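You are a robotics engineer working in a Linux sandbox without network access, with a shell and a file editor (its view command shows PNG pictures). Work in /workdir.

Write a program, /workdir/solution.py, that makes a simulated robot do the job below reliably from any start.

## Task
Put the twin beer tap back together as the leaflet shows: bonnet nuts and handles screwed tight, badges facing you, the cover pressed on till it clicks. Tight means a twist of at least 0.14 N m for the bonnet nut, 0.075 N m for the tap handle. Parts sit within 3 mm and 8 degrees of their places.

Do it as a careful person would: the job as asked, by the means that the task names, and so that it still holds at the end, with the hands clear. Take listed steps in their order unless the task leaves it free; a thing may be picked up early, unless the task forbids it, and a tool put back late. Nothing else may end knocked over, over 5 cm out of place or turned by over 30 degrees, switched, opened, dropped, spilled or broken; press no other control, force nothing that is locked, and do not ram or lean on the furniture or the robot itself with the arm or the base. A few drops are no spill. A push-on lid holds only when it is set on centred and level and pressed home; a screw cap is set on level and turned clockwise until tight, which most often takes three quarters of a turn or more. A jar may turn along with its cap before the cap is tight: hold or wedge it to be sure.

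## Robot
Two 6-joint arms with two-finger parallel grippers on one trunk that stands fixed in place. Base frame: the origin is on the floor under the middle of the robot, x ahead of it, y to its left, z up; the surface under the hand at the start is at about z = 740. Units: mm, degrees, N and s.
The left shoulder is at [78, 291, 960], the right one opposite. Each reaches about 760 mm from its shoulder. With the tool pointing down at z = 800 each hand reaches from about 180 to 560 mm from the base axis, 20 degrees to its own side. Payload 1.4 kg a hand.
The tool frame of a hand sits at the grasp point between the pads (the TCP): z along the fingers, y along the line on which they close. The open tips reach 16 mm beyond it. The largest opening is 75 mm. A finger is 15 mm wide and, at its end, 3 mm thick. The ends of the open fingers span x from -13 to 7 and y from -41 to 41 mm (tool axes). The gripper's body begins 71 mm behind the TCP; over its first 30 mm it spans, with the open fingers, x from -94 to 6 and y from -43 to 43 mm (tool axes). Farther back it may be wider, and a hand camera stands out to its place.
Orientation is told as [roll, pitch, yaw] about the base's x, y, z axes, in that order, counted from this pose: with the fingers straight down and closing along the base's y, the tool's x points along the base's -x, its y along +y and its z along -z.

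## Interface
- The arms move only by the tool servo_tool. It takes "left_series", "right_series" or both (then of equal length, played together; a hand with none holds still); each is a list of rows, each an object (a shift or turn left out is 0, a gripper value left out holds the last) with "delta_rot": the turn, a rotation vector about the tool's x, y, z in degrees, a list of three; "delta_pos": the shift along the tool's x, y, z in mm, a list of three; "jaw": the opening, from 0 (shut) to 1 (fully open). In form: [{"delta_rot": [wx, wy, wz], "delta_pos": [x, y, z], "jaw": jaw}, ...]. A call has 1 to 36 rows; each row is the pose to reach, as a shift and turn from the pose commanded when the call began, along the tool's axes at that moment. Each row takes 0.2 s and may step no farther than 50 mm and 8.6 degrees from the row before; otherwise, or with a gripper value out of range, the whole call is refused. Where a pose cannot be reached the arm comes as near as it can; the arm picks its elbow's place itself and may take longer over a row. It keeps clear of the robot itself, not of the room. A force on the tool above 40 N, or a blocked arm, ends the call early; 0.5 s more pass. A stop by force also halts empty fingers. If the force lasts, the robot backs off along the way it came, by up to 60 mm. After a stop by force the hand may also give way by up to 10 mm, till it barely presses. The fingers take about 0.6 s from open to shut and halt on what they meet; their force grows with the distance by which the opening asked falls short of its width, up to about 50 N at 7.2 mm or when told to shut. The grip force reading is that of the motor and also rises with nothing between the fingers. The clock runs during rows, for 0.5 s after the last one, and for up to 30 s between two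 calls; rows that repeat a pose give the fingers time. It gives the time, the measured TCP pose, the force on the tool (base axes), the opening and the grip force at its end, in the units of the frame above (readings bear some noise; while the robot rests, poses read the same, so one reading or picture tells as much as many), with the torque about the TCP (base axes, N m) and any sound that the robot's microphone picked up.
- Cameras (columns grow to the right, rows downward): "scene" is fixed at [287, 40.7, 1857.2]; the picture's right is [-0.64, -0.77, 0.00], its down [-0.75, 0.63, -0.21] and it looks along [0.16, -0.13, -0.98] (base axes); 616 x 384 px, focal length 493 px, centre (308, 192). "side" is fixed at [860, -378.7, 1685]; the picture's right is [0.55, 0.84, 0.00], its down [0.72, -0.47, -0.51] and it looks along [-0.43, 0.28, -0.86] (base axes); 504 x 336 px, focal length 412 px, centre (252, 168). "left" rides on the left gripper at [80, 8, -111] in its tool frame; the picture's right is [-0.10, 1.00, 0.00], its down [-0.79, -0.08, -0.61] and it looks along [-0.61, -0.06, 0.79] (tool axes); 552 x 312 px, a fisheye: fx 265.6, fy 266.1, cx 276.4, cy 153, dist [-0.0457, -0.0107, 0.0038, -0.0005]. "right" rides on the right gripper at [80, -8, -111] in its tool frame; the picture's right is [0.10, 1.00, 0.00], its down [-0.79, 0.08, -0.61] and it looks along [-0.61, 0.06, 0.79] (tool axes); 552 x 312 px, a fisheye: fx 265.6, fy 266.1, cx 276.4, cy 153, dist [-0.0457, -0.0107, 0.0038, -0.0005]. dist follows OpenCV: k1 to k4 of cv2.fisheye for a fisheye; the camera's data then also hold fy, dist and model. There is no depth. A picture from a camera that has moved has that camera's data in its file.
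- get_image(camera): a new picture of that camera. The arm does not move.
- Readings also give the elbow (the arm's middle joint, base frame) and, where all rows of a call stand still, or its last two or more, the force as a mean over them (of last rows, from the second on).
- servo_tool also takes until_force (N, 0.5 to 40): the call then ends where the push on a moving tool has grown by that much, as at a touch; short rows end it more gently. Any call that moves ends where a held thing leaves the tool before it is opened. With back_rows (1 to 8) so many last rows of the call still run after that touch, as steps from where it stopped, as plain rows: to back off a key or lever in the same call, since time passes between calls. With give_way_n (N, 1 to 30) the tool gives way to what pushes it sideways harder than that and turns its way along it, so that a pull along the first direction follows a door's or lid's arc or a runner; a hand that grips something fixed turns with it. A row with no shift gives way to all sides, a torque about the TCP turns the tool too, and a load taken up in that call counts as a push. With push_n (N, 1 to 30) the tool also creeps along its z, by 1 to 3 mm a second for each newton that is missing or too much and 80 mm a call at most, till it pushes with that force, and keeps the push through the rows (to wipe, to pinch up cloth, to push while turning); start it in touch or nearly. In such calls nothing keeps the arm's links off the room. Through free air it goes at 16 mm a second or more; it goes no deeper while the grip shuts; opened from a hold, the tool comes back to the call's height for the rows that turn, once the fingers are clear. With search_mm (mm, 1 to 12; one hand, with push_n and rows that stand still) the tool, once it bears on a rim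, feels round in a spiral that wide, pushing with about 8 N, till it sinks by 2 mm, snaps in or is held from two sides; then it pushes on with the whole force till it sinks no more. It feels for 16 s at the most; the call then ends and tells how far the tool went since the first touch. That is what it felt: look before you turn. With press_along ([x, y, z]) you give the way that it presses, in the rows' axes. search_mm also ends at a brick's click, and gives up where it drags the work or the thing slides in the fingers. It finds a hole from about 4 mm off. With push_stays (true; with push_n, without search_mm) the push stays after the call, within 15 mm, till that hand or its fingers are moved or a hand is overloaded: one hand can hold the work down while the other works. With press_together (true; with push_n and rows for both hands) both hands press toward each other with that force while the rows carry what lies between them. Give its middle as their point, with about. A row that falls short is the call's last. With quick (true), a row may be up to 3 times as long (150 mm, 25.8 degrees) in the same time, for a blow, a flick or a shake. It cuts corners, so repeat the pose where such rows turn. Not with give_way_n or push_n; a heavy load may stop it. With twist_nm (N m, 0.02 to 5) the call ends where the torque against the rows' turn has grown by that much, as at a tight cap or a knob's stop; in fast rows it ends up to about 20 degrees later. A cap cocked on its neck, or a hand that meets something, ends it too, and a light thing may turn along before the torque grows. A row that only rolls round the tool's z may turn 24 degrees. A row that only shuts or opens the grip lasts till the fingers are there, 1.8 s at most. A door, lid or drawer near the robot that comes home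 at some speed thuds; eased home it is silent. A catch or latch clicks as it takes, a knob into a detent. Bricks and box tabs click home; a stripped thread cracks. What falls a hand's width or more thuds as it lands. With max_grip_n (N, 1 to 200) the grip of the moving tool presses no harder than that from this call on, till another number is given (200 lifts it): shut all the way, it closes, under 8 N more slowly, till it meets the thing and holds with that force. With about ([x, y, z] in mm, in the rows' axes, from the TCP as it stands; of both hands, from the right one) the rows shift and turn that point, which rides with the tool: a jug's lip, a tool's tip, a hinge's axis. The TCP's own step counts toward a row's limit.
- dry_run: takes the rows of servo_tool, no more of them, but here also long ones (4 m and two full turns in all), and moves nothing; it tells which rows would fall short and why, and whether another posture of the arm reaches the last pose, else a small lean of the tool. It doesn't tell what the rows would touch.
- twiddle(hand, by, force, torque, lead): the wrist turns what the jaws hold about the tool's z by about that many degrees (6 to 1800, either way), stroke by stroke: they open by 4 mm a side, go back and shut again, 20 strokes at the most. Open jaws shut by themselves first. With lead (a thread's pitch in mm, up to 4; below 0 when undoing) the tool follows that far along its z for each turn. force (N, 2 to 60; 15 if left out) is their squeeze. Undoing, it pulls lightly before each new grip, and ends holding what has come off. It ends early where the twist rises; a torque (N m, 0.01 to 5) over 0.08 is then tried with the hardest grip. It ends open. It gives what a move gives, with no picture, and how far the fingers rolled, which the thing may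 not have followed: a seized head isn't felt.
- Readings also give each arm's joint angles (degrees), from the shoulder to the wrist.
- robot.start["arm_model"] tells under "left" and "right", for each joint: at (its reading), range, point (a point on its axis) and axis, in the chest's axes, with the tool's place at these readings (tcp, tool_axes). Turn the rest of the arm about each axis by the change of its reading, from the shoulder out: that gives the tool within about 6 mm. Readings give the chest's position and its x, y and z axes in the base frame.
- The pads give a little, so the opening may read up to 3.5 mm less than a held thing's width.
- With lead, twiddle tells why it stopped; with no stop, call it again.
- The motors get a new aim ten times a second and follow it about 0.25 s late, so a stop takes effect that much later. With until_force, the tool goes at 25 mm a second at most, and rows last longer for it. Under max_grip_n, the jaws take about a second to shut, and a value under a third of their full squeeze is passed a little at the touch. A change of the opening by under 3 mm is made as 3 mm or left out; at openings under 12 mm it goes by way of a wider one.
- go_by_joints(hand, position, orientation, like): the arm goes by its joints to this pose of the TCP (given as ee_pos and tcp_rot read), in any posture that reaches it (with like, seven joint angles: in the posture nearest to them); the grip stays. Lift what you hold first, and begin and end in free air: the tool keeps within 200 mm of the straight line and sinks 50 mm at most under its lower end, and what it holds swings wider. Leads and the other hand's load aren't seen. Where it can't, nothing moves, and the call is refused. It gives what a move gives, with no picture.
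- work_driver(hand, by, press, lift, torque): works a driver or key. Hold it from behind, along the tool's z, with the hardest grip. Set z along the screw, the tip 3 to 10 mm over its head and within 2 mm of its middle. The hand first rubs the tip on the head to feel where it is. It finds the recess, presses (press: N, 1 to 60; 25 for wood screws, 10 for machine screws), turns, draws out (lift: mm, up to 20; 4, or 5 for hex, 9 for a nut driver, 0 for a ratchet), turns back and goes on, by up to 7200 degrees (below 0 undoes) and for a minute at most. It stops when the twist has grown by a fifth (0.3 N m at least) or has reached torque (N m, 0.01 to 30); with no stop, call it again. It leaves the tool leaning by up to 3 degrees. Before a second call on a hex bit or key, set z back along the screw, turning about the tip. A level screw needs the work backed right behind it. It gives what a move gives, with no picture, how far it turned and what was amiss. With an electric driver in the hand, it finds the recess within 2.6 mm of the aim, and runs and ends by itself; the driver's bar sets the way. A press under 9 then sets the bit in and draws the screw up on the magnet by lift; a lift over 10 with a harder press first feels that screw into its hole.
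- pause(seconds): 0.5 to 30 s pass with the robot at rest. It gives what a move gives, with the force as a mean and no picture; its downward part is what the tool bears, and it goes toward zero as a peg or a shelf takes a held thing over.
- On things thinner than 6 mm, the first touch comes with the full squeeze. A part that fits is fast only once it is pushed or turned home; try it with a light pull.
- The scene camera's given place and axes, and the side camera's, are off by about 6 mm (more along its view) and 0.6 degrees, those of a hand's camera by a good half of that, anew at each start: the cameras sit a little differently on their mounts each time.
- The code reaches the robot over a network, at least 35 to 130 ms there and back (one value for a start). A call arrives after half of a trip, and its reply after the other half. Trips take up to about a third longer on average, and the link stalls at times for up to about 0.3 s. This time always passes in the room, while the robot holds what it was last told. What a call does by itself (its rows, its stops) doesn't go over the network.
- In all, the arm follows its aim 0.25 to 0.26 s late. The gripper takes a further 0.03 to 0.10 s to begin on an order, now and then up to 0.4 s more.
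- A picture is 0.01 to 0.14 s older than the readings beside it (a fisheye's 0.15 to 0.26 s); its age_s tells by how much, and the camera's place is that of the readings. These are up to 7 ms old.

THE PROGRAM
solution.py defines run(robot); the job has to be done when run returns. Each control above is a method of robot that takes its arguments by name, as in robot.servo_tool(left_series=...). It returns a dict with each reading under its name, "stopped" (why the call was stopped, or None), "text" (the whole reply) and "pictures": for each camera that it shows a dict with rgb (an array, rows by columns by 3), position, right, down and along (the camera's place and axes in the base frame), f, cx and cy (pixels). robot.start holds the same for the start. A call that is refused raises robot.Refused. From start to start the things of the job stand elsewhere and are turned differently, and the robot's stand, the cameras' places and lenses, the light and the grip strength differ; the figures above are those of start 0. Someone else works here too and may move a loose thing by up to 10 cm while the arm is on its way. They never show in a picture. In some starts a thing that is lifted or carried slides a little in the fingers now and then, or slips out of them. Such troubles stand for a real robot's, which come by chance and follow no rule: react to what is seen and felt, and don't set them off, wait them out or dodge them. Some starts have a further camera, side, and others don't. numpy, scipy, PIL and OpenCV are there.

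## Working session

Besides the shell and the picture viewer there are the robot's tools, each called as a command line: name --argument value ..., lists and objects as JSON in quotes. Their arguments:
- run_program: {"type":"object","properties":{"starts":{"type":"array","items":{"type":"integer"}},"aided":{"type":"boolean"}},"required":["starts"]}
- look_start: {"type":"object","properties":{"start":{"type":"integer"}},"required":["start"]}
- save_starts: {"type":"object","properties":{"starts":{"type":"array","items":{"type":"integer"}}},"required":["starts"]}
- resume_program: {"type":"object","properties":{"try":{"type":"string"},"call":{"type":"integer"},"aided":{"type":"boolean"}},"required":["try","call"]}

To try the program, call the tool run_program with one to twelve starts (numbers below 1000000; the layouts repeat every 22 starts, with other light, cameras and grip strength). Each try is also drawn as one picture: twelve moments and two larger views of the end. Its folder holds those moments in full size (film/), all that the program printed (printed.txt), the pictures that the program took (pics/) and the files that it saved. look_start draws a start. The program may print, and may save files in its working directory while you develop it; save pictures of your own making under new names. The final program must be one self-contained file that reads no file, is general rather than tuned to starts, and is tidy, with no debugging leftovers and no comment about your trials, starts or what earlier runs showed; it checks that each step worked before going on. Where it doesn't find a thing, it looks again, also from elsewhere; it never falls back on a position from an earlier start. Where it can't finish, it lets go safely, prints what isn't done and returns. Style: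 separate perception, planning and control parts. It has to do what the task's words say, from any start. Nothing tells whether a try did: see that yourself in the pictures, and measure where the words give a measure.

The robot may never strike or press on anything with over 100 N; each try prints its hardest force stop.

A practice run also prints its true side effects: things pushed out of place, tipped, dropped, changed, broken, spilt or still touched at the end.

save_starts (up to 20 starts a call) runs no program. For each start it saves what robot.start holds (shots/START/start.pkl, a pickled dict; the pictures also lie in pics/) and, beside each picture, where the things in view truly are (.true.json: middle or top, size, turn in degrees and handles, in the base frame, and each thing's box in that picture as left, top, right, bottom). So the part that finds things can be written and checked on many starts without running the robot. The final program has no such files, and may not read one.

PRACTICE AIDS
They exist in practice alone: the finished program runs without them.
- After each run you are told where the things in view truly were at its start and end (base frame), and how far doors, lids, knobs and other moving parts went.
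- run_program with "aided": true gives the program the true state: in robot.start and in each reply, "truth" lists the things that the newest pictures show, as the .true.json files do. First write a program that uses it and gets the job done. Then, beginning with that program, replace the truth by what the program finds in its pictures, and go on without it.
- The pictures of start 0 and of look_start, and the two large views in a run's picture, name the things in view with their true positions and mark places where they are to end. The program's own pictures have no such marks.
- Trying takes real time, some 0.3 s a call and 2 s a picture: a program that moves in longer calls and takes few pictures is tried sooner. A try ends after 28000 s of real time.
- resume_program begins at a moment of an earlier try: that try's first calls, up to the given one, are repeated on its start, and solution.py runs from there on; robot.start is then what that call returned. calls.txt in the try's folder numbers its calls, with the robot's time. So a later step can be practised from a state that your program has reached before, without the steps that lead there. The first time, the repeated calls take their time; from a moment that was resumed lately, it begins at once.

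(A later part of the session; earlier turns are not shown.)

View /workdir/v/a.png

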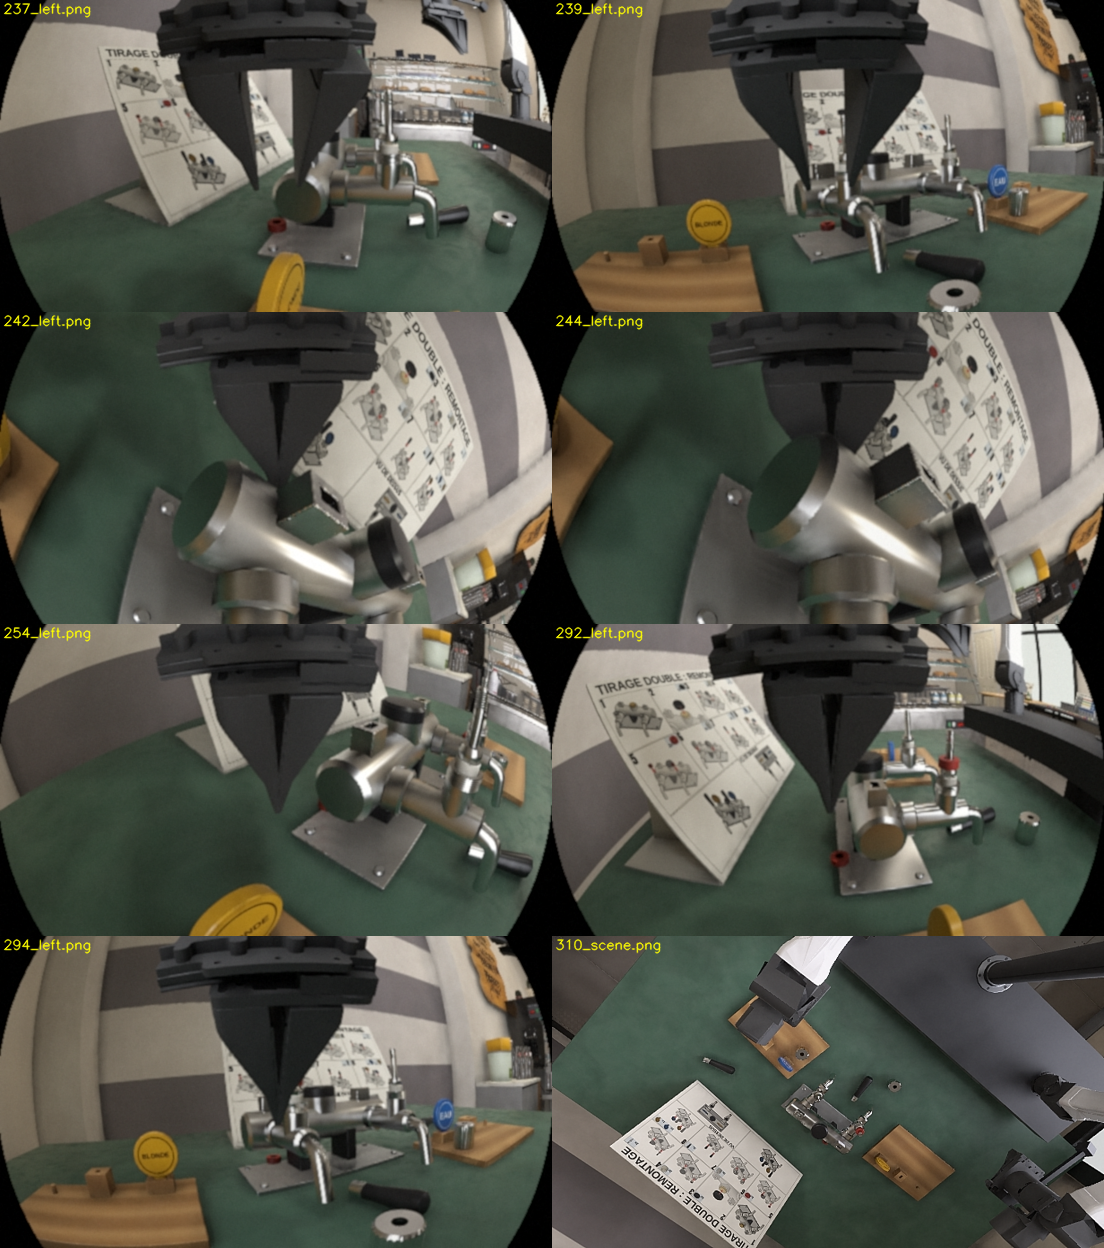

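```bash
cd /workdir && cat src/d_survey.py
```

```text
# ----------------------------------------------------------------------------
# Perception: the fixed things, and how far the arms' readings are off
# ----------------------------------------------------------------------------

def grid(xs, ys, z):
    return [(x, y, z) for x in xs for y in ys]


TAP_LOOK = [("brass", 1.0, grid((-8, 0, 8), (-8, 0, 8), BOSS_TOP)),
            ("grey", 1.0, grid((-12, 12), (-95, -70, -40, 40, 70, 95), 78) + grid((-45,), (-100, -35, 0, 35, 100), 6)),
            ("grey", 1.0, grid((-35, -55, -76, -95, -115), (-TAP_Y, TAP_Y), 72)),
            ("grey", -1.0, grid((-100, -130), (-120, -20, 20, 120), 30) + grid((-30, 30), (-140, 140), 30))]
BOARD_LOOK = [("wood", 2.0, grid((-65, -30, 10, 65), (-105, -50, 0, 50, 105), BOARD_TOP)),
              ("wood", -1.0, grid((-87, 87), (-100, -35, 35, 100), 5) + grid((-60, 0, 60), (-127, 127), 5)),
              ("mat", 1.0, grid((-87, 87), (-100, -35, 35, 100), 5) + grid((-60, 0, 60), (-127, 127), 5))]
LEAFLET_LOOK = [("paper", 2.0, [(x, y, 1.73 * x) for x in (6, 40, 90, 140) for y in (-198, -100, 0, 100, 198)]),
                ("mat", 1.0, grid((-14,), (-190, -100, 0, 100, 190), 0)),
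                ("paper", -1.0, [(x, y, 1.73 * x) for x in (10, 50, 100) for y in (-226, 226)])]


def place_on_table(pictures, look, yaws, allowed=lambda places: True):
    """The (x, y, yaw) at which a pattern of colours best matches the pictures, and the match from -1 to 1."""
    layers = [[(2 * cv2.GaussianBlur(picture.colour(colour), (0, 0), 1.0) - 1) * picture.free
               for colour, _, _ in look] for picture in pictures]

    def match(tries):
        c, s = np.cos(np.radians(tries[:, 2:])), np.sin(np.radians(tries[:, 2:]))
        total = 0.0
        for k, (_, weight, points) in enumerate(look):
            x, y, z = np.array(points, float).T
            world = np.stack([tries[:, :1] + c * x - s * y, tries[:, 1:2] + s * x + c * y, 0 * c + z + TABLE], -1)
            pixels = [picture.pixels(world) for picture in pictures]
            votes = sum(look_up(layer[k], uv) for layer, uv in zip(layers, pixels))
            seen = sum(look_up(picture.free, uv) for picture, uv in zip(pictures, pixels))
            total = total + weight * (votes / np.maximum(seen, 1)).mean(1)
        return np.where(allowed(tries * [1, 1, 0]), total / sum(abs(weight) for _, weight, _ in look), -1)

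    places = np.array(grid(np.arange(150.0, 950, 16), np.arange(-800.0, 800, 16), 0))
    places = places[allowed(places) & (places[:, 0] > 0)]
    tries = np.concatenate([places + [0, 0, yaw] for yaw in yaws])
    scores = np.concatenate([match(part) for part in np.array_split(tries, len(yaws))])
    random = np.random.default_rng(0)
    for spread in (8, 4, 2):
        best = tries[np.argsort(-scores)[:20]]
        tries = np.concatenate([best, best.repeat(40, 0) + random.normal(0, spread, (800, 3)) * [1, 1, 0.6]])
        scores = match(tries)
    return tries[np.argmax(scores)], float(scores.max())


def find_mount(shots, given):
    """The pose of a hand's camera in the frame of its fingers, from (picture, opening) pairs."""
    outlines = [finger_outline(width) for _, width in shots]
    shifts = np.array([(x, y, z) for x in np.arange(-10.0, 11) for y in np.arange(-8.0, 9) for z in np.arange(-12.0, 13, 2)])
    scores = 0
    for (picture, _), (points, tangents) in zip(shots, outlines):
        outline = Outline(picture, points, tangents, given.inv, masked=False)
        strength = cv2.GaussianBlur(np.minimum(outline.profiles(60, 1.0)[1], 0.06), (5, 1), 1.2)
        across = np.einsum("ni,nij->jn", outline.normals, outline.jacobian[..., :3])
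        index = np.clip(-shifts @ given.R @ across + 60.5, 0, 120).astype(int)
        scores = scores + strength[np.arange(len(strength)), index].sum(1)
    x, _, support = fit_edges(
        lambda x: [nudged_pose(given, x).inv] * len(shots),
        lambda x, poses: [Outline(shot[0], *edges, pose, masked=False)
                          for shot, edges, pose in zip(shots, outlines, poses)],
        np.zeros(6), information_of([3.5] * 3, [0.25] * 3), (2.5, 2, 1.5, 1, 0.8),
        start=np.r_[shifts[np.argmax(scores)], 0, 0, 0])
    return nudged_pose(given, x), share_of(support)


def share_of(support):
    return sum(found for found, _ in support) / (sum(whole for _, whole in support) + 1e-6)


def shrunk(seen, size, middle):
    """The pose, in a camera's frame, at which a model looks like a thing that is `size` times as large."""
    return seen.shifted(seen(middle) * (1 / size - 1))


def slots(sizes):
    ends = np.cumsum(list(sizes.values()))
    return {name: np.arange(end - size, end) for (name, size), end in zip(sizes.items(), ends)}


class Survey:
    """One estimate, improved by every picture, of where things are and how the arms' readings err.

    An arm's errors are six lasting joint offsets, six that fade as the joint moves, a shift of the fingers,
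    a shift and tilt of its base, and the sag of its wrist. A lever in the tap may tilt about its ball.
    One part at a time is followed, lying or in a hand.
    """

    ARM = [1.2, 1.2, 1.2, 1.8, 1.8, 2.5, 0.2, 0.15, 0.15, 0.25, 0.25, 0.25, 2, 1, 2, 8, 5, 3, 0.5, 0.8, 0.5]
    CAMERA, THING = [6, 6, 9, 0.6, 0.6, 0.6], [25, 25, 4]
    DEVIATIONS = {"left": ARM, "right": ARM, "scene": CAMERA, "side": CAMERA,
                  "tap": THING, "left board": THING, "right board": THING, "part": [5] * 6, "part size": [0.015],
                  "left lever": [1, 1], "right lever": [1, 1]}
    SLOTS = slots({name: len(deviations) for name, deviations in DEVIATIONS.items()})
    FADING, SAG, SLIDE = 12.0, 0.7, [3.5, 0.3, 3.5, 1, 8, 1]

    def __init__(self):
        self.covariance = np.diag(np.concatenate(list(self.DEVIATIONS.values())) ** 2)
        self.x = np.zeros(len(self.covariance))
        self.shapes = {"tap": TAP, "left board": BOARDS["left"], "right board": BOARDS["right"]}
        self.mounts, self.joints, self.known, self.furniture = {}, {}, [], {}
        self.leaflet, self.bare, self.part_pose, self.holder = None, None, Pose(), None

    def state(self, name, x=None):
        return (self.x if x is None else x)[self.SLOTS[name]]

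    def pose(self, name, x=None):
        state = self.state(name, x)
        if name == "part":
            return self.frame(self.holder, x) @ nudged_pose(self.part_pose, state)
        if name.endswith("lever"):
            seat = seat_of(LEVER, name.split()[0])
            return self.pose("tap", x) @ seat.turned(ry(state[0]) @ rx(state[1]), seat(BALL))
        return on_table(*state)

    def frame(self, hand, x=None):
        return self.tool(hand, self.joints[hand], x) if hand else Pose()

    @property
    def held(self):
        """The pose of the followed part in the tool that holds it."""
        return nudged_pose(self.part_pose, self.state("part"))

    def _fade(self, side, shares, deviations):
        kept, play = np.ones(len(self.x)), self.SLOTS[side][6:12]
        kept[play] = shares
        self.x *= kept
        self.covariance *= np.outer(kept, kept)
        self.covariance[play, play] += np.square(deviations) * (1 - kept[play] ** 2)

    def moved(self, side, joints):
        """Lets the passing part of the joint offsets fade with the way that each joint has gone."""
        self._fade(side, np.exp(-np.abs(joints - self.joints.get(side, joints)) / self.FADING), self.ARM[6:12])
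        self.joints[side] = joints

    def strained(self, side, scale):
        """Allows for the arm's having bent under a load, or having sprung back if the scale is 1."""
        self._fade(side, 0.0, scale * np.array(self.ARM[6:12]))

    def _offsets(self, joints, error):
        offsets = error[:6] + error[6:12]
        offsets[3] += (self.SAG + error[20]) * math.sin(math.radians(joints[1:4].sum()))
        return offsets

    @staticmethod
    def _base(side, error):
        return Pose(error[15:18]).turned(rx(error[18]) @ ry(error[19]), shoulder(side))

    def tool(self, side, joints, x=None):
        """The true pose of a tool whose joints read like this."""
        error = self.state(side, x)
        return self._base(side, error) @ forward(joints + self._offsets(joints, error), side) @ Pose(error[12:15])

    def joints_for(self, side, pose):
        """What the joints read when the tool truly has this pose; None if the arm is too short."""
        error = self.state(side)
        joints = inverse(self._base(side, error).inv @ pose @ Pose(-error[12:15]), side)
        return None if joints is None else joints - self._offsets(joints - self._offsets(joints, error), error)

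    def camera(self, picture, x=None):
        if picture.name in SIDES:
            return self.tool(picture.name, picture.joints, x) @ self.mounts[picture.name]
        return nudged_pose(picture.given, self.state(picture.name, x))

    def place(self, picture):
        picture.camera = self.camera(picture)
        if picture.name in SIDES:
            picture.tool = picture.camera @ self.mounts[picture.name].inv

    def solids(self):
        found = [solid for name in self.known for solid in self.shapes[name].at(self.pose(name))]
        return found + [solid for solids in self.furniture.values() for solid in solids]

    def ground(self, points):
        """The height of the table, a board or the tap's plate under these points."""
        heights = np.full(points.shape[:-1], TABLE)
        for name in (name for name in self.known if not name.endswith("lever")):
            corners, local = self.shapes[name].hulls[0], self.pose(name).inv(points)
            over = ((local > corners[0]) & (local < corners[-1]))[..., :2].all(-1)
            heights[over] = TABLE + corners[-1, 2]
        return heights

    def find_walls(self, pictures):
        """Takes whatever lies beyond the mat's left and right edges for walls."""
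        tap, reaches = self.pose("tap"), np.arange(300.0, 1100, 10)
        for s in (1, -1):
            points = tap(np.array(grid(np.arange(-330.0, 200, 25), s * reaches, 0)).reshape(-1, len(reaches), 3))
            seen, green = (votes.sum(0) for votes in self._mat_votes(pictures, points))
            bare = (seen > 4) & (green < 0.3 * seen)
            edges = reaches[:-3][bare[:-3] & bare[1:-2] & bare[3:]]
            dbg("wall", s, edges[:1])  # DBG
            if len(edges):
                wall = Box((-900, s * (edges[0] - 20), 0), (900, s * (edges[0] + 500), 2000), None)
                self.furniture["wall %d" % s] = moved_solids(wall.solids, tap)

    def find_bare_mat(self, pictures):
        """Notes the points near the robot round which the pictures show the mat."""
        xs, ys = np.arange(180.0, 600, 15), np.arange(-600.0, 600, 15)
        points = np.array(grid(xs, ys, TABLE)).reshape(len(xs), len(ys), 3)
        seen, green = self._mat_votes(pictures, points)
        self.bare = points[cv2.blur(np.float32(green > 0.5 * seen), (7, 7)) > 0.75]

    @staticmethod
    def _mat_votes(pictures, points):
        """In how many pictures each point is in view, and in how many it has the mat's colour."""
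        seen = green = 0
        for picture in pictures:
            uv = picture.pixels(points)
            seen, green = seen + look_up(picture.free, uv), green + look_up(picture.free * picture.colour("mat"), uv)
        return seen, green

    def find_tap(self, pictures):
        """Looks for the tap and the leaflet by their colours; tells whether the tap was found."""
        tap, match = place_on_table(pictures, TAP_LOOK, np.arange(-90, 91, 10))
        dbg("tap", tap, match)  # DBG
        if match > 0.4:
            self.reset("tap", tap, [15, 15, 3])
        return match > 0.4

    def find_leaflet(self, pictures):
        """Looks for the leaflet behind the tap; if it does not show, room is left for one."""
        tap, yaw = self.pose("tap"), self.state("tap")[2]
        place, match = place_on_table(pictures, LEAFLET_LOOK, yaw + np.arange(-30, 31, 10),
                                      lambda places: np.abs(tap.inv(places)[:, :2] - [200, 0]).max(1) < 180)
        edges = LEAFLET_FACE.edges(np.array([-500.0, 0, 500]))
        fitted, _, support = fit_edges(
            lambda x: [picture.camera.inv @ on_table(*x) for picture in pictures],
            lambda _, poses: [Outline(picture, *edges, seen) for picture, seen in zip(pictures, poses)],
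            place, information_of([10, 10, 3]), (4, 3, 2, 1.5, 1))
        dbg("leaflet", place, match, fitted, share_of(support))  # DBG
        self.leaflet = (on_table(*fitted) if match > 0.3 else tap @ Pose(120 * EX))(LEAFLET)
        self.furniture["leaflet"] = [hull_planes(self.leaflet)]

    def find_others(self, pictures):
        """Looks for the boards, the leaflet and the walls."""
        tap, yaw = self.pose("tap"), self.state("tap")[2]
        self.known = ["tap"]
        for side in SIDES:
            board, match = place_on_table(pictures, BOARD_LOOK, yaw + np.arange(-50, 51, 10),
                                          lambda places: tap.inv(places)[:, 1] * sign_of(side) > 100)
            dbg(side, "board", board, match)  # DBG
            if match > 0.4:
                self.reset(side + " board", board, [6, 6, 2.5])
        self.find_leaflet([picture for picture in pictures if picture.name not in SIDES])
        self.find_walls(pictures)
        self.find_bare_mat(pictures)

    def reset(self, name, state, deviations):
        slot = self.SLOTS[name]
        self.x[slot], self.covariance[slot], self.covariance[:, slot] = state, 0, 0
        self.loosen(name, deviations)
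        if name not in self.known + ["part", "part size"]:
            self.known.append(name)

    def loosen(self, name, deviations):
        """Allows for a thing having moved by about this much."""
        self.covariance[self.SLOTS[name], self.SLOTS[name]] += np.square(deviations)

    def loosen_grip(self, deviations):
        """Allows for the held part having shifted, and turned about the pads, by about this much."""
        change = np.eye(6)
        change[:3, 3:] = np.cross(np.eye(3), np.radians(self.held.p - PADS)).T
        self.covariance[np.ix_(self.SLOTS["part"], self.SLOTS["part"])] += change @ np.diag(np.square(deviations)) @ change.T

    def follow(self, shape, pose, deviations):
        """Begins to follow a part that lies at about this pose."""
        self.shapes["part"], self.part_pose, self.holder = shape, pose, None
        self.reset("part", 0, deviations)
        self.reset("part size", 0, self.DEVIATIONS["part size"])

    def mount(self, kind, side):
        """Makes a part one with the tap."""
        seat, lever = seat_of(kind, side), side + " lever"
        if kind is LEVER:
            self.shapes[lever] = kind.shape
            self.reset(lever, 0, [5, 1])
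        elif kind is HANDLE:
            self.shapes[lever] = Shape(*LEVER.shape.pieces, Fixed(kind.shape, seat_of(LEVER, side).inv @ seat))
        else:
            self.shapes["tap"] = Shape(*self.shapes["tap"].pieces, Fixed(kind.shape, seat))
        if kind in (NUT, HANDLE):
            self.reset(lever, 0, [0.6, 0.6])

    def _slopes(self, measure):
        base = measure(self.x)
        return base, np.array([measure(self.x + 1e-3 * axis) - base for axis in np.eye(len(self.x))]).T * 1e3

    def hand_over(self, hand):
        """From now on the followed part rides with this hand, or stays where it is if that is None."""
        def relative(x):
            return self.frame(hand, x).inv @ self.pose("part", x)

        pose, change = relative(self.x), np.eye(len(self.x))
        change[self.SLOTS["part"]] = self._slopes(lambda x: twist_between(pose, relative(x)))[1]
        self.covariance = change @ self.covariance @ change.T
        self.part_pose, self.holder, self.x[self.SLOTS["part"]] = pose, hand, 0

    def observe(self, measure, deviations):
        """Takes in that measure(state) is zero, within these deviations."""
        miss, slopes = self._slopes(lambda x: np.atleast_1d(measure(x)))
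        spread = slopes @ self.covariance @ slopes.T + np.diag(np.atleast_1d(deviations) ** 2.0)
        gain = np.linalg.solve(spread, slopes @ self.covariance).T
        self.x, self.covariance = self.x - gain @ miss, self.covariance - gain @ spread @ gain.T

    def _problem(self, pictures, names, others=()):
        """The states that bear on these things in these pictures, and the functions that fit_edges needs."""
        owners = {picture.name for picture in pictures} | set(names) | ({self.holder, "part size"} if "part" in names else set())
        active = np.concatenate([slot for name, slot in self.SLOTS.items() if name in owners])
        fixed = self.solids() + list(others)
        part = self.shapes["part"].at(self.pose("part")) if "part" in names or self.holder else []
        hand = moved_solids(hand_solids(pictures[0].width), self.frame(self.holder)) if self.holder else []
        blockers = {name: Solids(fixed + (hand if name == "part" else part)) for name in names}

        def poses_of(values):
            x = self.x.copy()
            x[active] = values
            things = [self.pose(name, x) for name in names]
            sizes = [1 + self.state("part size", x)[0] * (name == "part") for name in names]
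            return [shrunk(self.camera(picture, x).inv @ thing, size, self.shapes[name].middle)
                    for picture in pictures for name, thing, size in zip(names, things, sizes)]

        def outlines_of(_, poses):
            found = []
            for (picture, name), seen in zip(itertools.product(pictures, names), poses):
                points, tangents = self.shapes[name].edges(seen, np.zeros(3))
                keep = ~blockers[name].hide(self.pose(name)(points), self.pose(name)(seen.inv.p), 1.0)
                found.append(Outline(picture, points[keep], tangents[keep], seen, masked=not (name == "part" and hand)))
            return found

        return active, (poses_of, outlines_of, self.x[active]), self.covariance[np.ix_(active, active)]

    def _update(self, active, values, information):
        before = self.covariance[np.ix_(active, active)]
        gain = np.linalg.solve(before, self.covariance[active]).T
        self.x = self.x + gain @ (values - self.x[active])
        self.covariance = self.covariance - gain @ (before - np.linalg.inv(information)) @ gain.T
        self.covariance = (self.covariance + self.covariance.T) / 2

    def align(self, pictures):
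        """Brings the estimate near the truth by matching the tap in several pictures at once; gives the fit."""
        active, problem, covariance = self._problem(pictures, ["tap"])
        prior = np.linalg.inv(covariance)
        values, information, support = fit_edges(*problem, prior, (3.0, 2.0, 1.5, 1.2), search_edges(*problem, covariance))
        dbg("align", [p.name for p in pictures], np.round(support).tolist(), share_of(support))  # DBG
        if share_of(support) > 0.5:
            self._update(active, values, 0.98 * prior + 0.02 * information)
        return share_of(support)

    def _fit(self, picture, names, others=()):
        """The states that bear on the picture, their best values and information, and each thing's support."""
        active, problem, covariance = self._problem([picture], names, others)
        doubt = edge_doubt(*problem, covariance)
        if doubt is None:
            return None, {}
        start = search_edges(*problem, covariance) if doubt > 3 else None
        values, information, support = fit_edges(*problem, np.linalg.inv(covariance), (3, 2, 1.4, 1, 0.8), start)
        dbg("improve", picture.name, "doubt %.1f" % doubt, list(names), np.round(support).tolist())  # DBG
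        return (active, values, information), dict(zip(names, support))

    def improve(self, picture, names=("tap",), others=()):
        """Fits these things to a picture, in which the solids `others` may hide them; gives each one's fit."""
        if picture.name in SIDES:
            self.moved(picture.name, picture.joints)
        estimate, support = self._fit(picture, names, others)
        fits = {name: found / whole for name, (found, whole) in support.items() if whole > 5}
        good = [name for name in names if fits.get(name, 1) >= 0.4]
        if len(good) < len(names):
            return {**fits, **(self.improve(picture, good, others) if good else {})}
        if estimate:
            self._update(*estimate)
            self.place(picture)
        return fits

    def refind(self, guesses, pictures, others):
        """Follows the part anew from that (pose, deviations) guess which comes to fit the pictures best; gives the fit."""
        before, outcomes = (self.x, self.covariance), []
        for rank, (pose, deviations) in enumerate(guesses):
            self.x, self.covariance = (values.copy() for values in before)
            self.follow(self.shapes["part"], pose, deviations)
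            fits = [self.improve(picture, ["part"], others).get("part") for picture in pictures]
            fit = np.mean([fit for fit in fits if fit is not None] or [0.0])
            outcomes.append((fit - 0.03 * rank, self.x, self.covariance, self.part_pose))
        dbg("refind", [round(float(o[0]), 2) for o in outcomes])  # DBG
        fit, self.x, self.covariance, self.part_pose = max(outcomes, key=first)
        return fit

    def check_hold(self, picture, fresh):
        """Fits the held part to a picture, and gives the fit.

        Every picture shows it alike, so one counts only if the grip is fresh or the part has clearly slid.
        """
        firm, support = self._fit(picture, ["part"])
        found, whole = support.get("part", (0.0, 1.0))
        for scale in (1, 3) if found < 0.45 * whole else (1,):
            kept = self.covariance.copy()
            self.loosen_grip(np.multiply(self.SLIDE, scale))
            loose, support = self._fit(picture, ["part"])
            found_loose, whole_loose = support.get("part", (0.0, 1.0))
            dbg("slide?", scale, found, whole, found_loose, whole_loose, loose and loose[1][-7:-1] - self.state("part"))  # DBG
            if found_loose > 1.1 * found + 3 and found_loose > 0.47 * whole_loose:
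                dbg("SLID")  # DBG
                self._update(*loose)
                return found_loose / whole_loose
            self.covariance = kept
        if fresh and found > 0.4 * whole:
            self._update(*firm)
        return found / (whole + 1e-6)
```

```bash
cd /workdir && cat src/c_fit.py; sed -n '/^class Solids/,/^class /p' src/a_geometry.py; cat src/m_paths.py
```

```text
# ----------------------------------------------------------------------------
# Perception: pictures, and fitting the edges of a model to them
# ----------------------------------------------------------------------------

ANY = (-9.0, 9.0)
COLOURS = {"mat": ((-0.2, 0.11), (-0.15, 0.15), ANY), "wood": ((0.36, 0.66), (-0.42, -0.08), ANY),
           "brass": ((0.3, 0.7), (-1.0, -0.3), ANY), "grey": ((0.12, 0.4), (-0.12, 0.3), ANY),
           "paper": ((0.12, 0.4), (-0.15, 0.25), (0.25, 9.0)), "red": ((0.7, 9.0), (-0.3, 0.4), ANY),
           "black": ((0.09, 0.4), (-0.1, 0.35), (-9.0, 0.0)), "white": ((0.1, 0.38), (-0.1, 0.3), (0.1, 9.0)),
           "yellow": ((0.3, 0.75), (-9.0, -0.55), ANY), "blue": ((-9.0, 0.15), (0.3, 9.0), ANY)}


def look_up(image, uv):
    """Values of an image at pixel positions of any shape; zero outside it."""
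    flat = np.ascontiguousarray(uv, np.float32).reshape(-1, 2)
    rows = np.resize(flat, (-(-len(flat) // 256) or 1, 256, 2)) if len(flat) else np.zeros((1, 256, 2), np.float32)
    found = cv2.remap(image, rows, None, cv2.INTER_LINEAR, borderMode=cv2.BORDER_CONSTANT)
    return found.reshape((-1,) + image.shape[2:])[:len(flat)].reshape(uv.shape[:-1] + image.shape[2:])


class Picture:
    """A picture with its lens and the best known pose of its camera."""

    def __init__(self, name, data):
        self.rgb = np.asarray(data["rgb"])[..., :3]
        self.data = {k: v for k, v in data.items() if k != "rgb"}  # DBG
        self.focal = np.array([data["f"], data.get("fy", data["f"])], float)
        self.middle = np.array([data["cx"], data["cy"]], float)
        self.dist = list(data["dist"]) if data.get("model") == "fisheye" else None
        left, _, right = np.linalg.svd(np.array([data["right"], data["down"], data["along"]], float).T)
        self.camera = Pose(data["position"], left @ right)
        self.given, self.name = self.camera, name
        self.joints = self.tool = self.width = None
        self.free = np.zeros(self.rgb.shape[:2], np.float32)
        self.free[2:-2, 2:-2] = 1
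        if self.dist:
            v, u = np.mgrid[:self.rgb.shape[0], :self.rgb.shape[1]]
            self.free[np.hypot(u - self.middle[0], v - self.middle[1]) > self.focal[0]] = 0
        self.inside = self.free.copy()
        red, green, blue = cv2.split(self.smoothed())
        light = (red + green + blue) / 3
        level = cv2.GaussianBlur(light, (0, 0), 4)[..., None] + 20
        layers = np.dstack([0.7 * light, 1.6 * (red - green), 1.2 * (blue - green)])
        self.slope_u = cv2.Sobel(layers, cv2.CV_32F, 1, 0) / (8 * level)
        self.slope_v = cv2.Sobel(layers, cv2.CV_32F, 0, 1) / (8 * level)

    def smoothed(self):
        return cv2.GaussianBlur(self.rgb.astype(np.float32), (0, 0), 0.7)

    @cached_property
    def tones(self):
        """Redness, blueness and lightness of each pixel, in logarithms, measured against the green mat."""
        logs = np.log(self.smoothed() + 8)
        tones = np.dstack([logs[..., 0] - logs[..., 1], logs[..., 2] - logs[..., 1], logs.mean(2)])
        samples = tones[::3, ::3].reshape(-1, 3)
        green = samples[(samples[:, 0] < -0.07) & (samples[:, 1] < -0.06) & (samples[:, 2] > 3.3)]
        return tones - (np.median(green, 0) if len(green) > 200 else np.float32([-0.19, -0.19, 4.3]))

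    def colour(self, name):
        """How much each pixel looks like this material, from 0 to 1."""
        likeness = 1.0
        for tone, (low, high), soft in zip(cv2.split(self.tones), COLOURS[name], (0.08, 0.08, 0.2)):
            likeness = likeness * np.clip(np.minimum(tone - low, high - tone) / soft + 0.5, 0, 1)
        return likeness

    def _bend(self, t):
        k, t2 = self.dist, t * t
        return 1 + t2 * (k[0] + t2 * (k[1] + t2 * (k[2] + t2 * k[3])))

    def lens(self, points):
        """Pixels of points given in the camera's frame."""
        if self.dist:
            off = np.hypot(points[..., 0], points[..., 1]) + 1e-9
            t = np.minimum(np.arctan2(off, points[..., 2]), 1.6)
            scale = t * self._bend(t) / off
        else:
            scale = 1 / np.maximum(points[..., 2], 1.0)
        return self.middle + self.focal * points[..., :2] * scale[..., None]

    def pixels(self, points):
        return self.lens(self.camera.inv(points))

    def rays(self, uv):
        flat = (np.asarray(uv, float) - self.middle) / self.focal
        depth = np.ones(flat.shape[:-1])
        if self.dist:
            t = off = np.minimum(np.linalg.norm(flat, axis=-1), 1.3) + 1e-9
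            for _ in range(8):
                t = off / self._bend(t)
            depth = off / np.tan(t)
        return unit(np.concatenate([flat, depth[..., None]], -1)) @ self.camera.R.T

    def at_height(self, uv, z):
        rays = self.rays(uv)
        return self.camera.p + rays * ((z - self.camera.p[2]) / np.minimum(rays[..., 2], -0.02))[..., None]

    def scale_at(self, point):
        """Pixels per millimetre at a point."""
        return self.focal[0] / norm(point - self.camera.p)

    def clarity(self, points):
        """How well colours show at these points on the table: from near by, and not at a grazing angle."""
        offsets = self.camera.p - points
        return np.minimum(self.focal[0] / np.linalg.norm(offsets, axis=-1), 1.5) * np.minimum(1.5 * unit(offsets)[..., 2] ** 2, 1)

    def cover(self, points, margin, mask=None):
        """Marks the outline round these points as hidden."""
        mask, seen = self.free if mask is None else mask, self.camera.inv(points)
        seen = seen[seen[:, 2] > 0]
        if len(seen):
            hull = cv2.convexHull(np.clip(self.lens(seen), -2000, 3000).round().astype(np.int32))
            cv2.fillConvexPoly(mask, hull, 0)
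            cv2.polylines(mask, [hull], True, 0, 2 * margin + 1)

    def cover_solids(self, solids):
        """Marks the pixels at which these solids stand before what lies on the table."""
        v, u = np.mgrid[4:self.free.shape[0]:8, 4:self.free.shape[1]:8]
        hidden = solids.hide(self.at_height(np.dstack([u, v]), TABLE + 40).reshape(-1, 3), self.camera.p)
        self.free[cv2.resize(np.float32(hidden.reshape(u.shape)), self.free.shape[::-1]) > 0] = 0

    def cover_balls(self, balls):
        for ball, uv in zip(balls, self.pixels(balls[:, :3])):
            if (ball[:3] - self.camera.p) @ self.camera.axis > ball[3] and np.abs(uv).max() < 3000:
                cv2.circle(self.free, tuple(uv.round().astype(int)), round((ball[3] + 18) * self.scale_at(ball[:3])), 0, -1)

    @lru_cache(maxsize=4)
    def directed_edges(self):
        strengths = []
        for nu, nv, _ in circle(16)[:8].astype(np.float32):
            across, along = self.slope_u * nu + self.slope_v * nv, self.slope_v * nu - self.slope_u * nv
            strength = np.sqrt(np.einsum("ijk,ijk->ij", across, across)) - np.sqrt(np.einsum("ijk,ijk->ij", along, along))
            strengths.append(np.clip(strength, 0, 0.06))
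        return strengths

    @lru_cache(maxsize=16)
    def edge_maps(self, blur):
        """For each of eight directions, how much more edge there is near each pixel than farther round it."""
        return np.array([(cv2.GaussianBlur(strength, (0, 0), blur) - cv2.blur(strength, (25, 25))) * self.free
                         for strength in self.directed_edges()])

    def edge_strength(self, uv, normals):
        """How clearly the picture has an edge at these pixels that runs across these normals."""
        du, dv = look_up(self.slope_u, uv), look_up(self.slope_v, uv)
        nu, nv = normals[..., :1].astype(np.float32), normals[..., 1:].astype(np.float32)
        across, along = du * nu + dv * nv, dv * nu - du * nv
        return np.maximum(np.sqrt((across * across).sum(-1)) - 0.7 * np.sqrt((along * along).sum(-1)), 0)


class Outline:
    """Edge points of one thing in one picture, linearised about the thing's pose in the camera's frame."""

    def __init__(self, picture, points, tangents, pose, weight=1.0, masked=True):
        self.picture, self.pose = picture, pose
        seen = pose(points)
        uv = picture.lens(seen)
        keep = look_up(picture.free if masked else picture.inside, uv) > 0.9
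        seen, self.uv = seen[keep], uv[keep]
        slope = np.stack([picture.lens(seen + 0.01 * axis) - self.uv for axis in np.eye(3)], -1) / 0.01
        along = np.einsum("nij,nj->ni", slope, tangents[keep] @ pose.R.T)
        self.normals = unit(along[:, ::-1] * [1, -1])
        self.jacobian = np.concatenate([slope, np.radians(np.cross((seen - pose.p)[:, None], slope))], 2)
        self.weight = np.minimum(np.linalg.norm(along, axis=1) / 1.2, 1.0) * weight

    def profiles(self, reach, step):
        offsets = np.arange(-reach, reach + 1e-6, step)
        uv = self.uv[:, None] + offsets[None, :, None] * self.normals[:, None]
        return offsets, self.picture.edge_strength(uv, self.normals[:, None])

    def edges_near(self, reach):
        """Offsets along the normals, and how likely an edge lies at each (zero except at peaks)."""
        offsets, strength = self.profiles(reach, 0.5)
        before, here, after = strength[:, :-2], strength[:, 1:-1], strength[:, 2:]
        peak = (here > before) & (here >= after)
        fine = 0.25 * (after - before) / np.maximum(2 * here - before - after, 1e-6)
        return offsets[1:-1] + np.where(peak, fine, 0), np.where(peak, here ** 2 / (here ** 2 + 0.04 ** 2), 0)


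def twist_between(a, b):
    spin = b.R @ a.R.T
    return np.r_[b.p - a.p, np.degrees([spin[2, 1] - spin[1, 2], spin[0, 2] - spin[2, 0], spin[1, 0] - spin[0, 1]]) / 2]


def linearised(poses_of, outlines_of, x):
    """The outlines at state x, and how the pixels of each move as x changes."""
    poses = poses_of(x)
    outlines = outlines_of(x, poses)
    nudged = [poses_of(x + 1e-3 * axis) for axis in np.eye(len(x))]
    return outlines, [o.jacobian @ np.array([twist_between(poses[i], n[i]) for n in nudged]).T * 1e3
                      for i, o in enumerate(outlines)]


def edge_doubt(poses_of, outlines_of, mean, covariance):
    """By how many pixels the edges may be off; None if too few are in view."""
    J = np.concatenate(linearised(poses_of, outlines_of, mean)[1]).reshape(-1, len(mean))
    return float(np.sqrt(((J @ covariance) * J).sum(1).mean())) if len(J) > 40 else None


def search_edges(poses_of, outlines_of, mean, covariance, effort=1.0):
    """A state near which model edges lie on picture edges, found by random tries that narrow down."""
    random, root = np.random.default_rng(0), np.linalg.cholesky(covariance)
    x, best = np.array(mean, float), np.zeros((1, len(mean)))
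    for blur, shrink, count in ((3.5, 1.1, 6000), (2.5, 0.4, 3000), (1.8, 0.2, 2000), (1.2, 0.08, 2000)):
        outlines, slopes = linearised(poses_of, outlines_of, x)
        count = round(count * effort)
        tries = best[random.integers(len(best), size=count)] + shrink * random.standard_normal((count, len(x)))
        steps, scores = (mean - x + tries @ root.T).astype(np.float32), -0.004 * (tries ** 2).sum(1)
        thin = slice(None, None, sum(len(o.uv) for o in outlines) // 700 + 1)
        for o, J in zip(outlines, slopes):
            if len(o.uv):
                direction = np.round(np.arctan2(o.normals[thin, 1], o.normals[thin, 0]) * 8 / np.pi).astype(int) % 8
                u, v = (np.clip(steps @ J[thin, k].T.astype(np.float32) + np.float32(o.uv[thin, k] + 0.5), 0,
                                o.picture.free.shape[1 - k] - 1).astype(np.int32) for k in (0, 1))
                scores += o.picture.edge_maps(blur)[direction, v, u] @ o.weight[thin]
        best = tries[np.argsort(-scores)[:8]]
        x = mean + root @ best[0]
    return x


def fit_edges(poses_of, outlines_of, mean, information, spreads, start=None):
    """Finds the state at which model edges lie on picture edges, under a Gaussian prior.

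    poses_of(x) gives each thing's pose in its camera's frame and outlines_of(x, poses) their Outlines.
    The spreads (pixels) narrow from round to round.
    Returns the state, its information matrix and, for each outline, (its weight on edges, its whole weight).
    """
    x = np.array(mean if start is None else start, float)
    posterior, support = information, []
    for spread in spreads:
        outlines, slopes = linearised(poses_of, outlines_of, x)
        J = np.concatenate([np.einsum("ni,nij->nj", o.normals, slope) for o, slope in zip(outlines, slopes)])
        weight = np.concatenate([o.weight for o in outlines])
        if len(J) < 8:
            return x, information, [(0.0, 0.0)] * len(outlines)
        offsets, likely = (np.concatenate(part) for part in zip(*(o.edges_near(2.5 * spread + 1) for o in outlines)))
        step = np.zeros(len(x))
        for _ in range(6):
            share = likely * np.exp(-0.5 * ((offsets - (J @ step)[:, None]) / spread) ** 2)
            total = share.sum(1)
            found = total / (total + 0.15)
            pull = found * weight / spread ** 2 / 3
            posterior = information + J.T @ (J * pull[:, None])
            target = (share * offsets).sum(1) / (total + 1e-9)
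            step = np.linalg.solve(posterior, J.T @ (pull * target) + information @ (mean - x))
        x = x + step
        ends = np.cumsum([len(o.uv) for o in outlines])[:-1]
        support = [(float(a @ b), float(b.sum())) for a, b in zip(np.split(found, ends), np.split(weight, ends))]
    return x, posterior, support


def information_of(*deviations):
    return np.diag(1.0 / np.concatenate([np.atleast_1d(d) for d in deviations]).astype(float) ** 2)


def nudged_pose(pose, x):
    """The pose shifted by x[:3] and turned about its own origin by x[3:6]."""
    return Pose(pose.p + x[:3], rotation(x[3:6]) @ pose.R)
class Solids:
    """A set of convex solids, each given by its planes."""

    def __init__(self, solids):
        self.list = list(solids)
        self.planes = np.concatenate(self.list or [np.array([[0, 0, 1, 1e6]])]).astype(np.float32)
        self.starts = np.cumsum([0] + [len(s) for s in self.list[:-1]])

    def distance(self, points):
        """For each point, no more than its distance to the nearest solid; negative inside."""
        if len(points) > 4000:
            return np.concatenate([self.distance(part) for part in np.array_split(points, len(points) // 2000)])
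        heights = self.planes[:, :3] @ np.asarray(points, np.float32).T + self.planes[:, 3:]
        return np.maximum.reduceat(heights, self.starts, axis=0).min(0)

    def hide(self, points, eye, shrink=0.3):
        """Which points cannot be seen from `eye`."""
        at_point = self.planes[:, :3] @ np.asarray(points, np.float32).T + self.planes[:, 3:] + shrink
        at_eye = (self.planes[:, :3] @ np.asarray(eye, np.float32) + self.planes[:, 3] + shrink)[:, None]
        crossing = at_point / (at_point - at_eye + 1e-9)
        enter = np.where(at_point > 0, np.where(at_eye > 0, 2.0, crossing), 0.0)
        leave = np.where(at_eye > 0, crossing, 1.0)
        enter = np.maximum.reduceat(enter, self.starts, axis=0)
        return (enter < np.minimum(np.minimum.reduceat(leave, self.starts, axis=0), 1.0)).any(0)


def moved_solids(solids, pose):
    moved = []
    for planes in solids:
        normals = planes[:, :3] @ pose.R.T
        moved.append(np.column_stack([normals, planes[:, 3] - normals @ pose.p]))
    return moved


class Fixed:


# ----------------------------------------------------------------------------
# Planning: clearance and paths
# ----------------------------------------------------------------------------

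@lru_cache(maxsize=64)
def finger_balls(width):
    """Balls (x, y, z, radius) in the tool frame that stand for the two fingers."""
    balls = []
    for z in (15.3, 11, 6, 0, -7, -15, -25, -36, -48, -60):
        slope, back, thick = (np.interp(-z, -FINGER_LEVELS[:, 0], FINGER_LEVELS[:, k]) for k in (1, 2, 3))
        radius = min(thick / 2, 17.0 - z)
        for x in np.linspace(slope + radius, back - radius, 3 if z > 5 else 4):
            balls += [(x, s * (width / 2 + thick / 2), z, radius) for s in (1, -1)]
    return np.array(balls)


def palm_balls(side):
    palm = [(x, y, -86, 16) for x in (-80, -56, -32, -8) for y in (-31, 0, 31)]
    back = [(x, y, -120, 24) for x in (-75, -44, -13) for y in (-36, 0, 36)]
    camera = [(x, 8 * sign_of(side), z, r) for x, z, r in ((25, -122, 12), (45, -122, 12), (65, -122, 14), (86, -119, 22))]
    return np.array(palm + back + camera, float)


def link_balls(joints, side):
    """The tool's pose, and balls in the base frame that stand for the forearm and the wrist."""
    tool, (_, elbow, pitch, yaw) = arm_chain(joints, side)
    balls = [np.r_[elbow + share * (pitch - elbow), 42] for share in (0, 0.25, 0.5, 0.75, 1)]
    return tool, np.array(balls + [np.r_[yaw, 45], np.r_[yaw + 0.5 * (yaw - pitch), 42], np.r_[yaw + 35 * tool.axis, 42]])


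def upper_arm_balls(joints, side):
    root, elbow = arm_chain(joints, side)[1][:2]
    return np.array([np.r_[root + share * (elbow - root), 40] for share in (0.3, 0.55, 0.8)])


def placed(balls, pose):
    return np.column_stack([pose(balls[:, :3]), balls[:, 3]])


class Room:
    """Everything that one hand has to keep clear of, and the (hand, tool pose) at which things went wrong before."""

    def __init__(self, solids, balls=np.zeros((0, 4)), setbacks=()):
        self.solids, self.balls, self.setbacks = Solids(list(solids) + stand(16)), balls, setbacks

    def gap(self, balls, table=True):
        """The least distance between these balls and anything in the room."""
        gaps = self.solids.distance(balls[:, :3])
        if table:
            gaps = np.minimum(gaps, balls[:, 2] - TABLE)
        if len(self.balls):
            between = np.linalg.norm(balls[:, None, :3] - self.balls[:, :3], axis=2) - self.balls[:, 3]
            gaps = np.minimum(gaps, between.min(1))
        return float((gaps - balls[:, 3]).min())


JOINT_LEVERS = np.array([8.0, 8.0, 6.0, 5.0, 4.0, 2.5])


def joint_way(a, b):
    return norm((a - b) * JOINT_LEVERS)


def between(a, b, step):
    count = max(1, math.ceil(joint_way(a, b) / step))
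    return [a + (b - a) * (k + 1) / count for k in range(count)]


def find_path(start, goal, gap_at, side, margin):
    """Joint-space corners from start to goal along which gap_at stays roomy; None if there is no such path."""
    ends = [(joints, gap_at(joints)) for joints in (start, goal)]

    def clear(joints):
        need = min([margin] + [gap - 2 + margin / 150 * joint_way(joints, end) for end, gap in ends])
        return gap_at(joints) >= need

    nodes, random = [start, goal], np.random.default_rng(0)
    for end in (start, goal):
        pose = forward(end, side)
        inward = unit((shoulder(side) - pose.p) * [1, 1, 0])
        nodes += [inverse(pose.shifted(UP * up + inward * back), side)
                  for up, back in ((40, 0), (90, 0), (150, 0), (60, 60), (120, 100), (200, 100), (0, 100))]
    nodes += [start + random.uniform() * (goal - start) + random.normal(0, 1, 6) * [12, 20, 15, 20, 10, 10]
              - [0, 15, 0, 0, 0, 0] for _ in range(40)]
    nodes = nodes[:2] + [joints for joints in nodes[2:] if joint_room(joints) > 3 and clear(joints)]
    cost = np.array([[joint_way(a, b) + 30 for b in nodes] for a in nodes])
    checked = set()
    for _ in range(150):
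        route, before = [1], dijkstra(cost, indices=0, return_predecessors=True)[1]
        while route[0] > 0:
            route.insert(0, before[route[0]])
        if route[0] < 0:
            return None
        for a, b in zip(route, route[1:]):
            if (a, b) not in checked and not all(map(clear, between(nodes[a], nodes[b], 20))):
                cost[a, b] = cost[b, a] = np.inf
                break
            checked.add((a, b))
        else:
            return [nodes[k] for k in route]
    return None


def view_pose(mount, target, yaw, lean, distance, upward=14.0):
    """The tool pose from which the hand's camera sees a target beyond the fingertips."""
    sight = mount.R @ [0, -math.sin(math.radians(upward)), math.cos(math.radians(upward))]
    R = leaning(yaw, lean)
    return Pose(target - R @ (mount.p + distance * sight), R)
```

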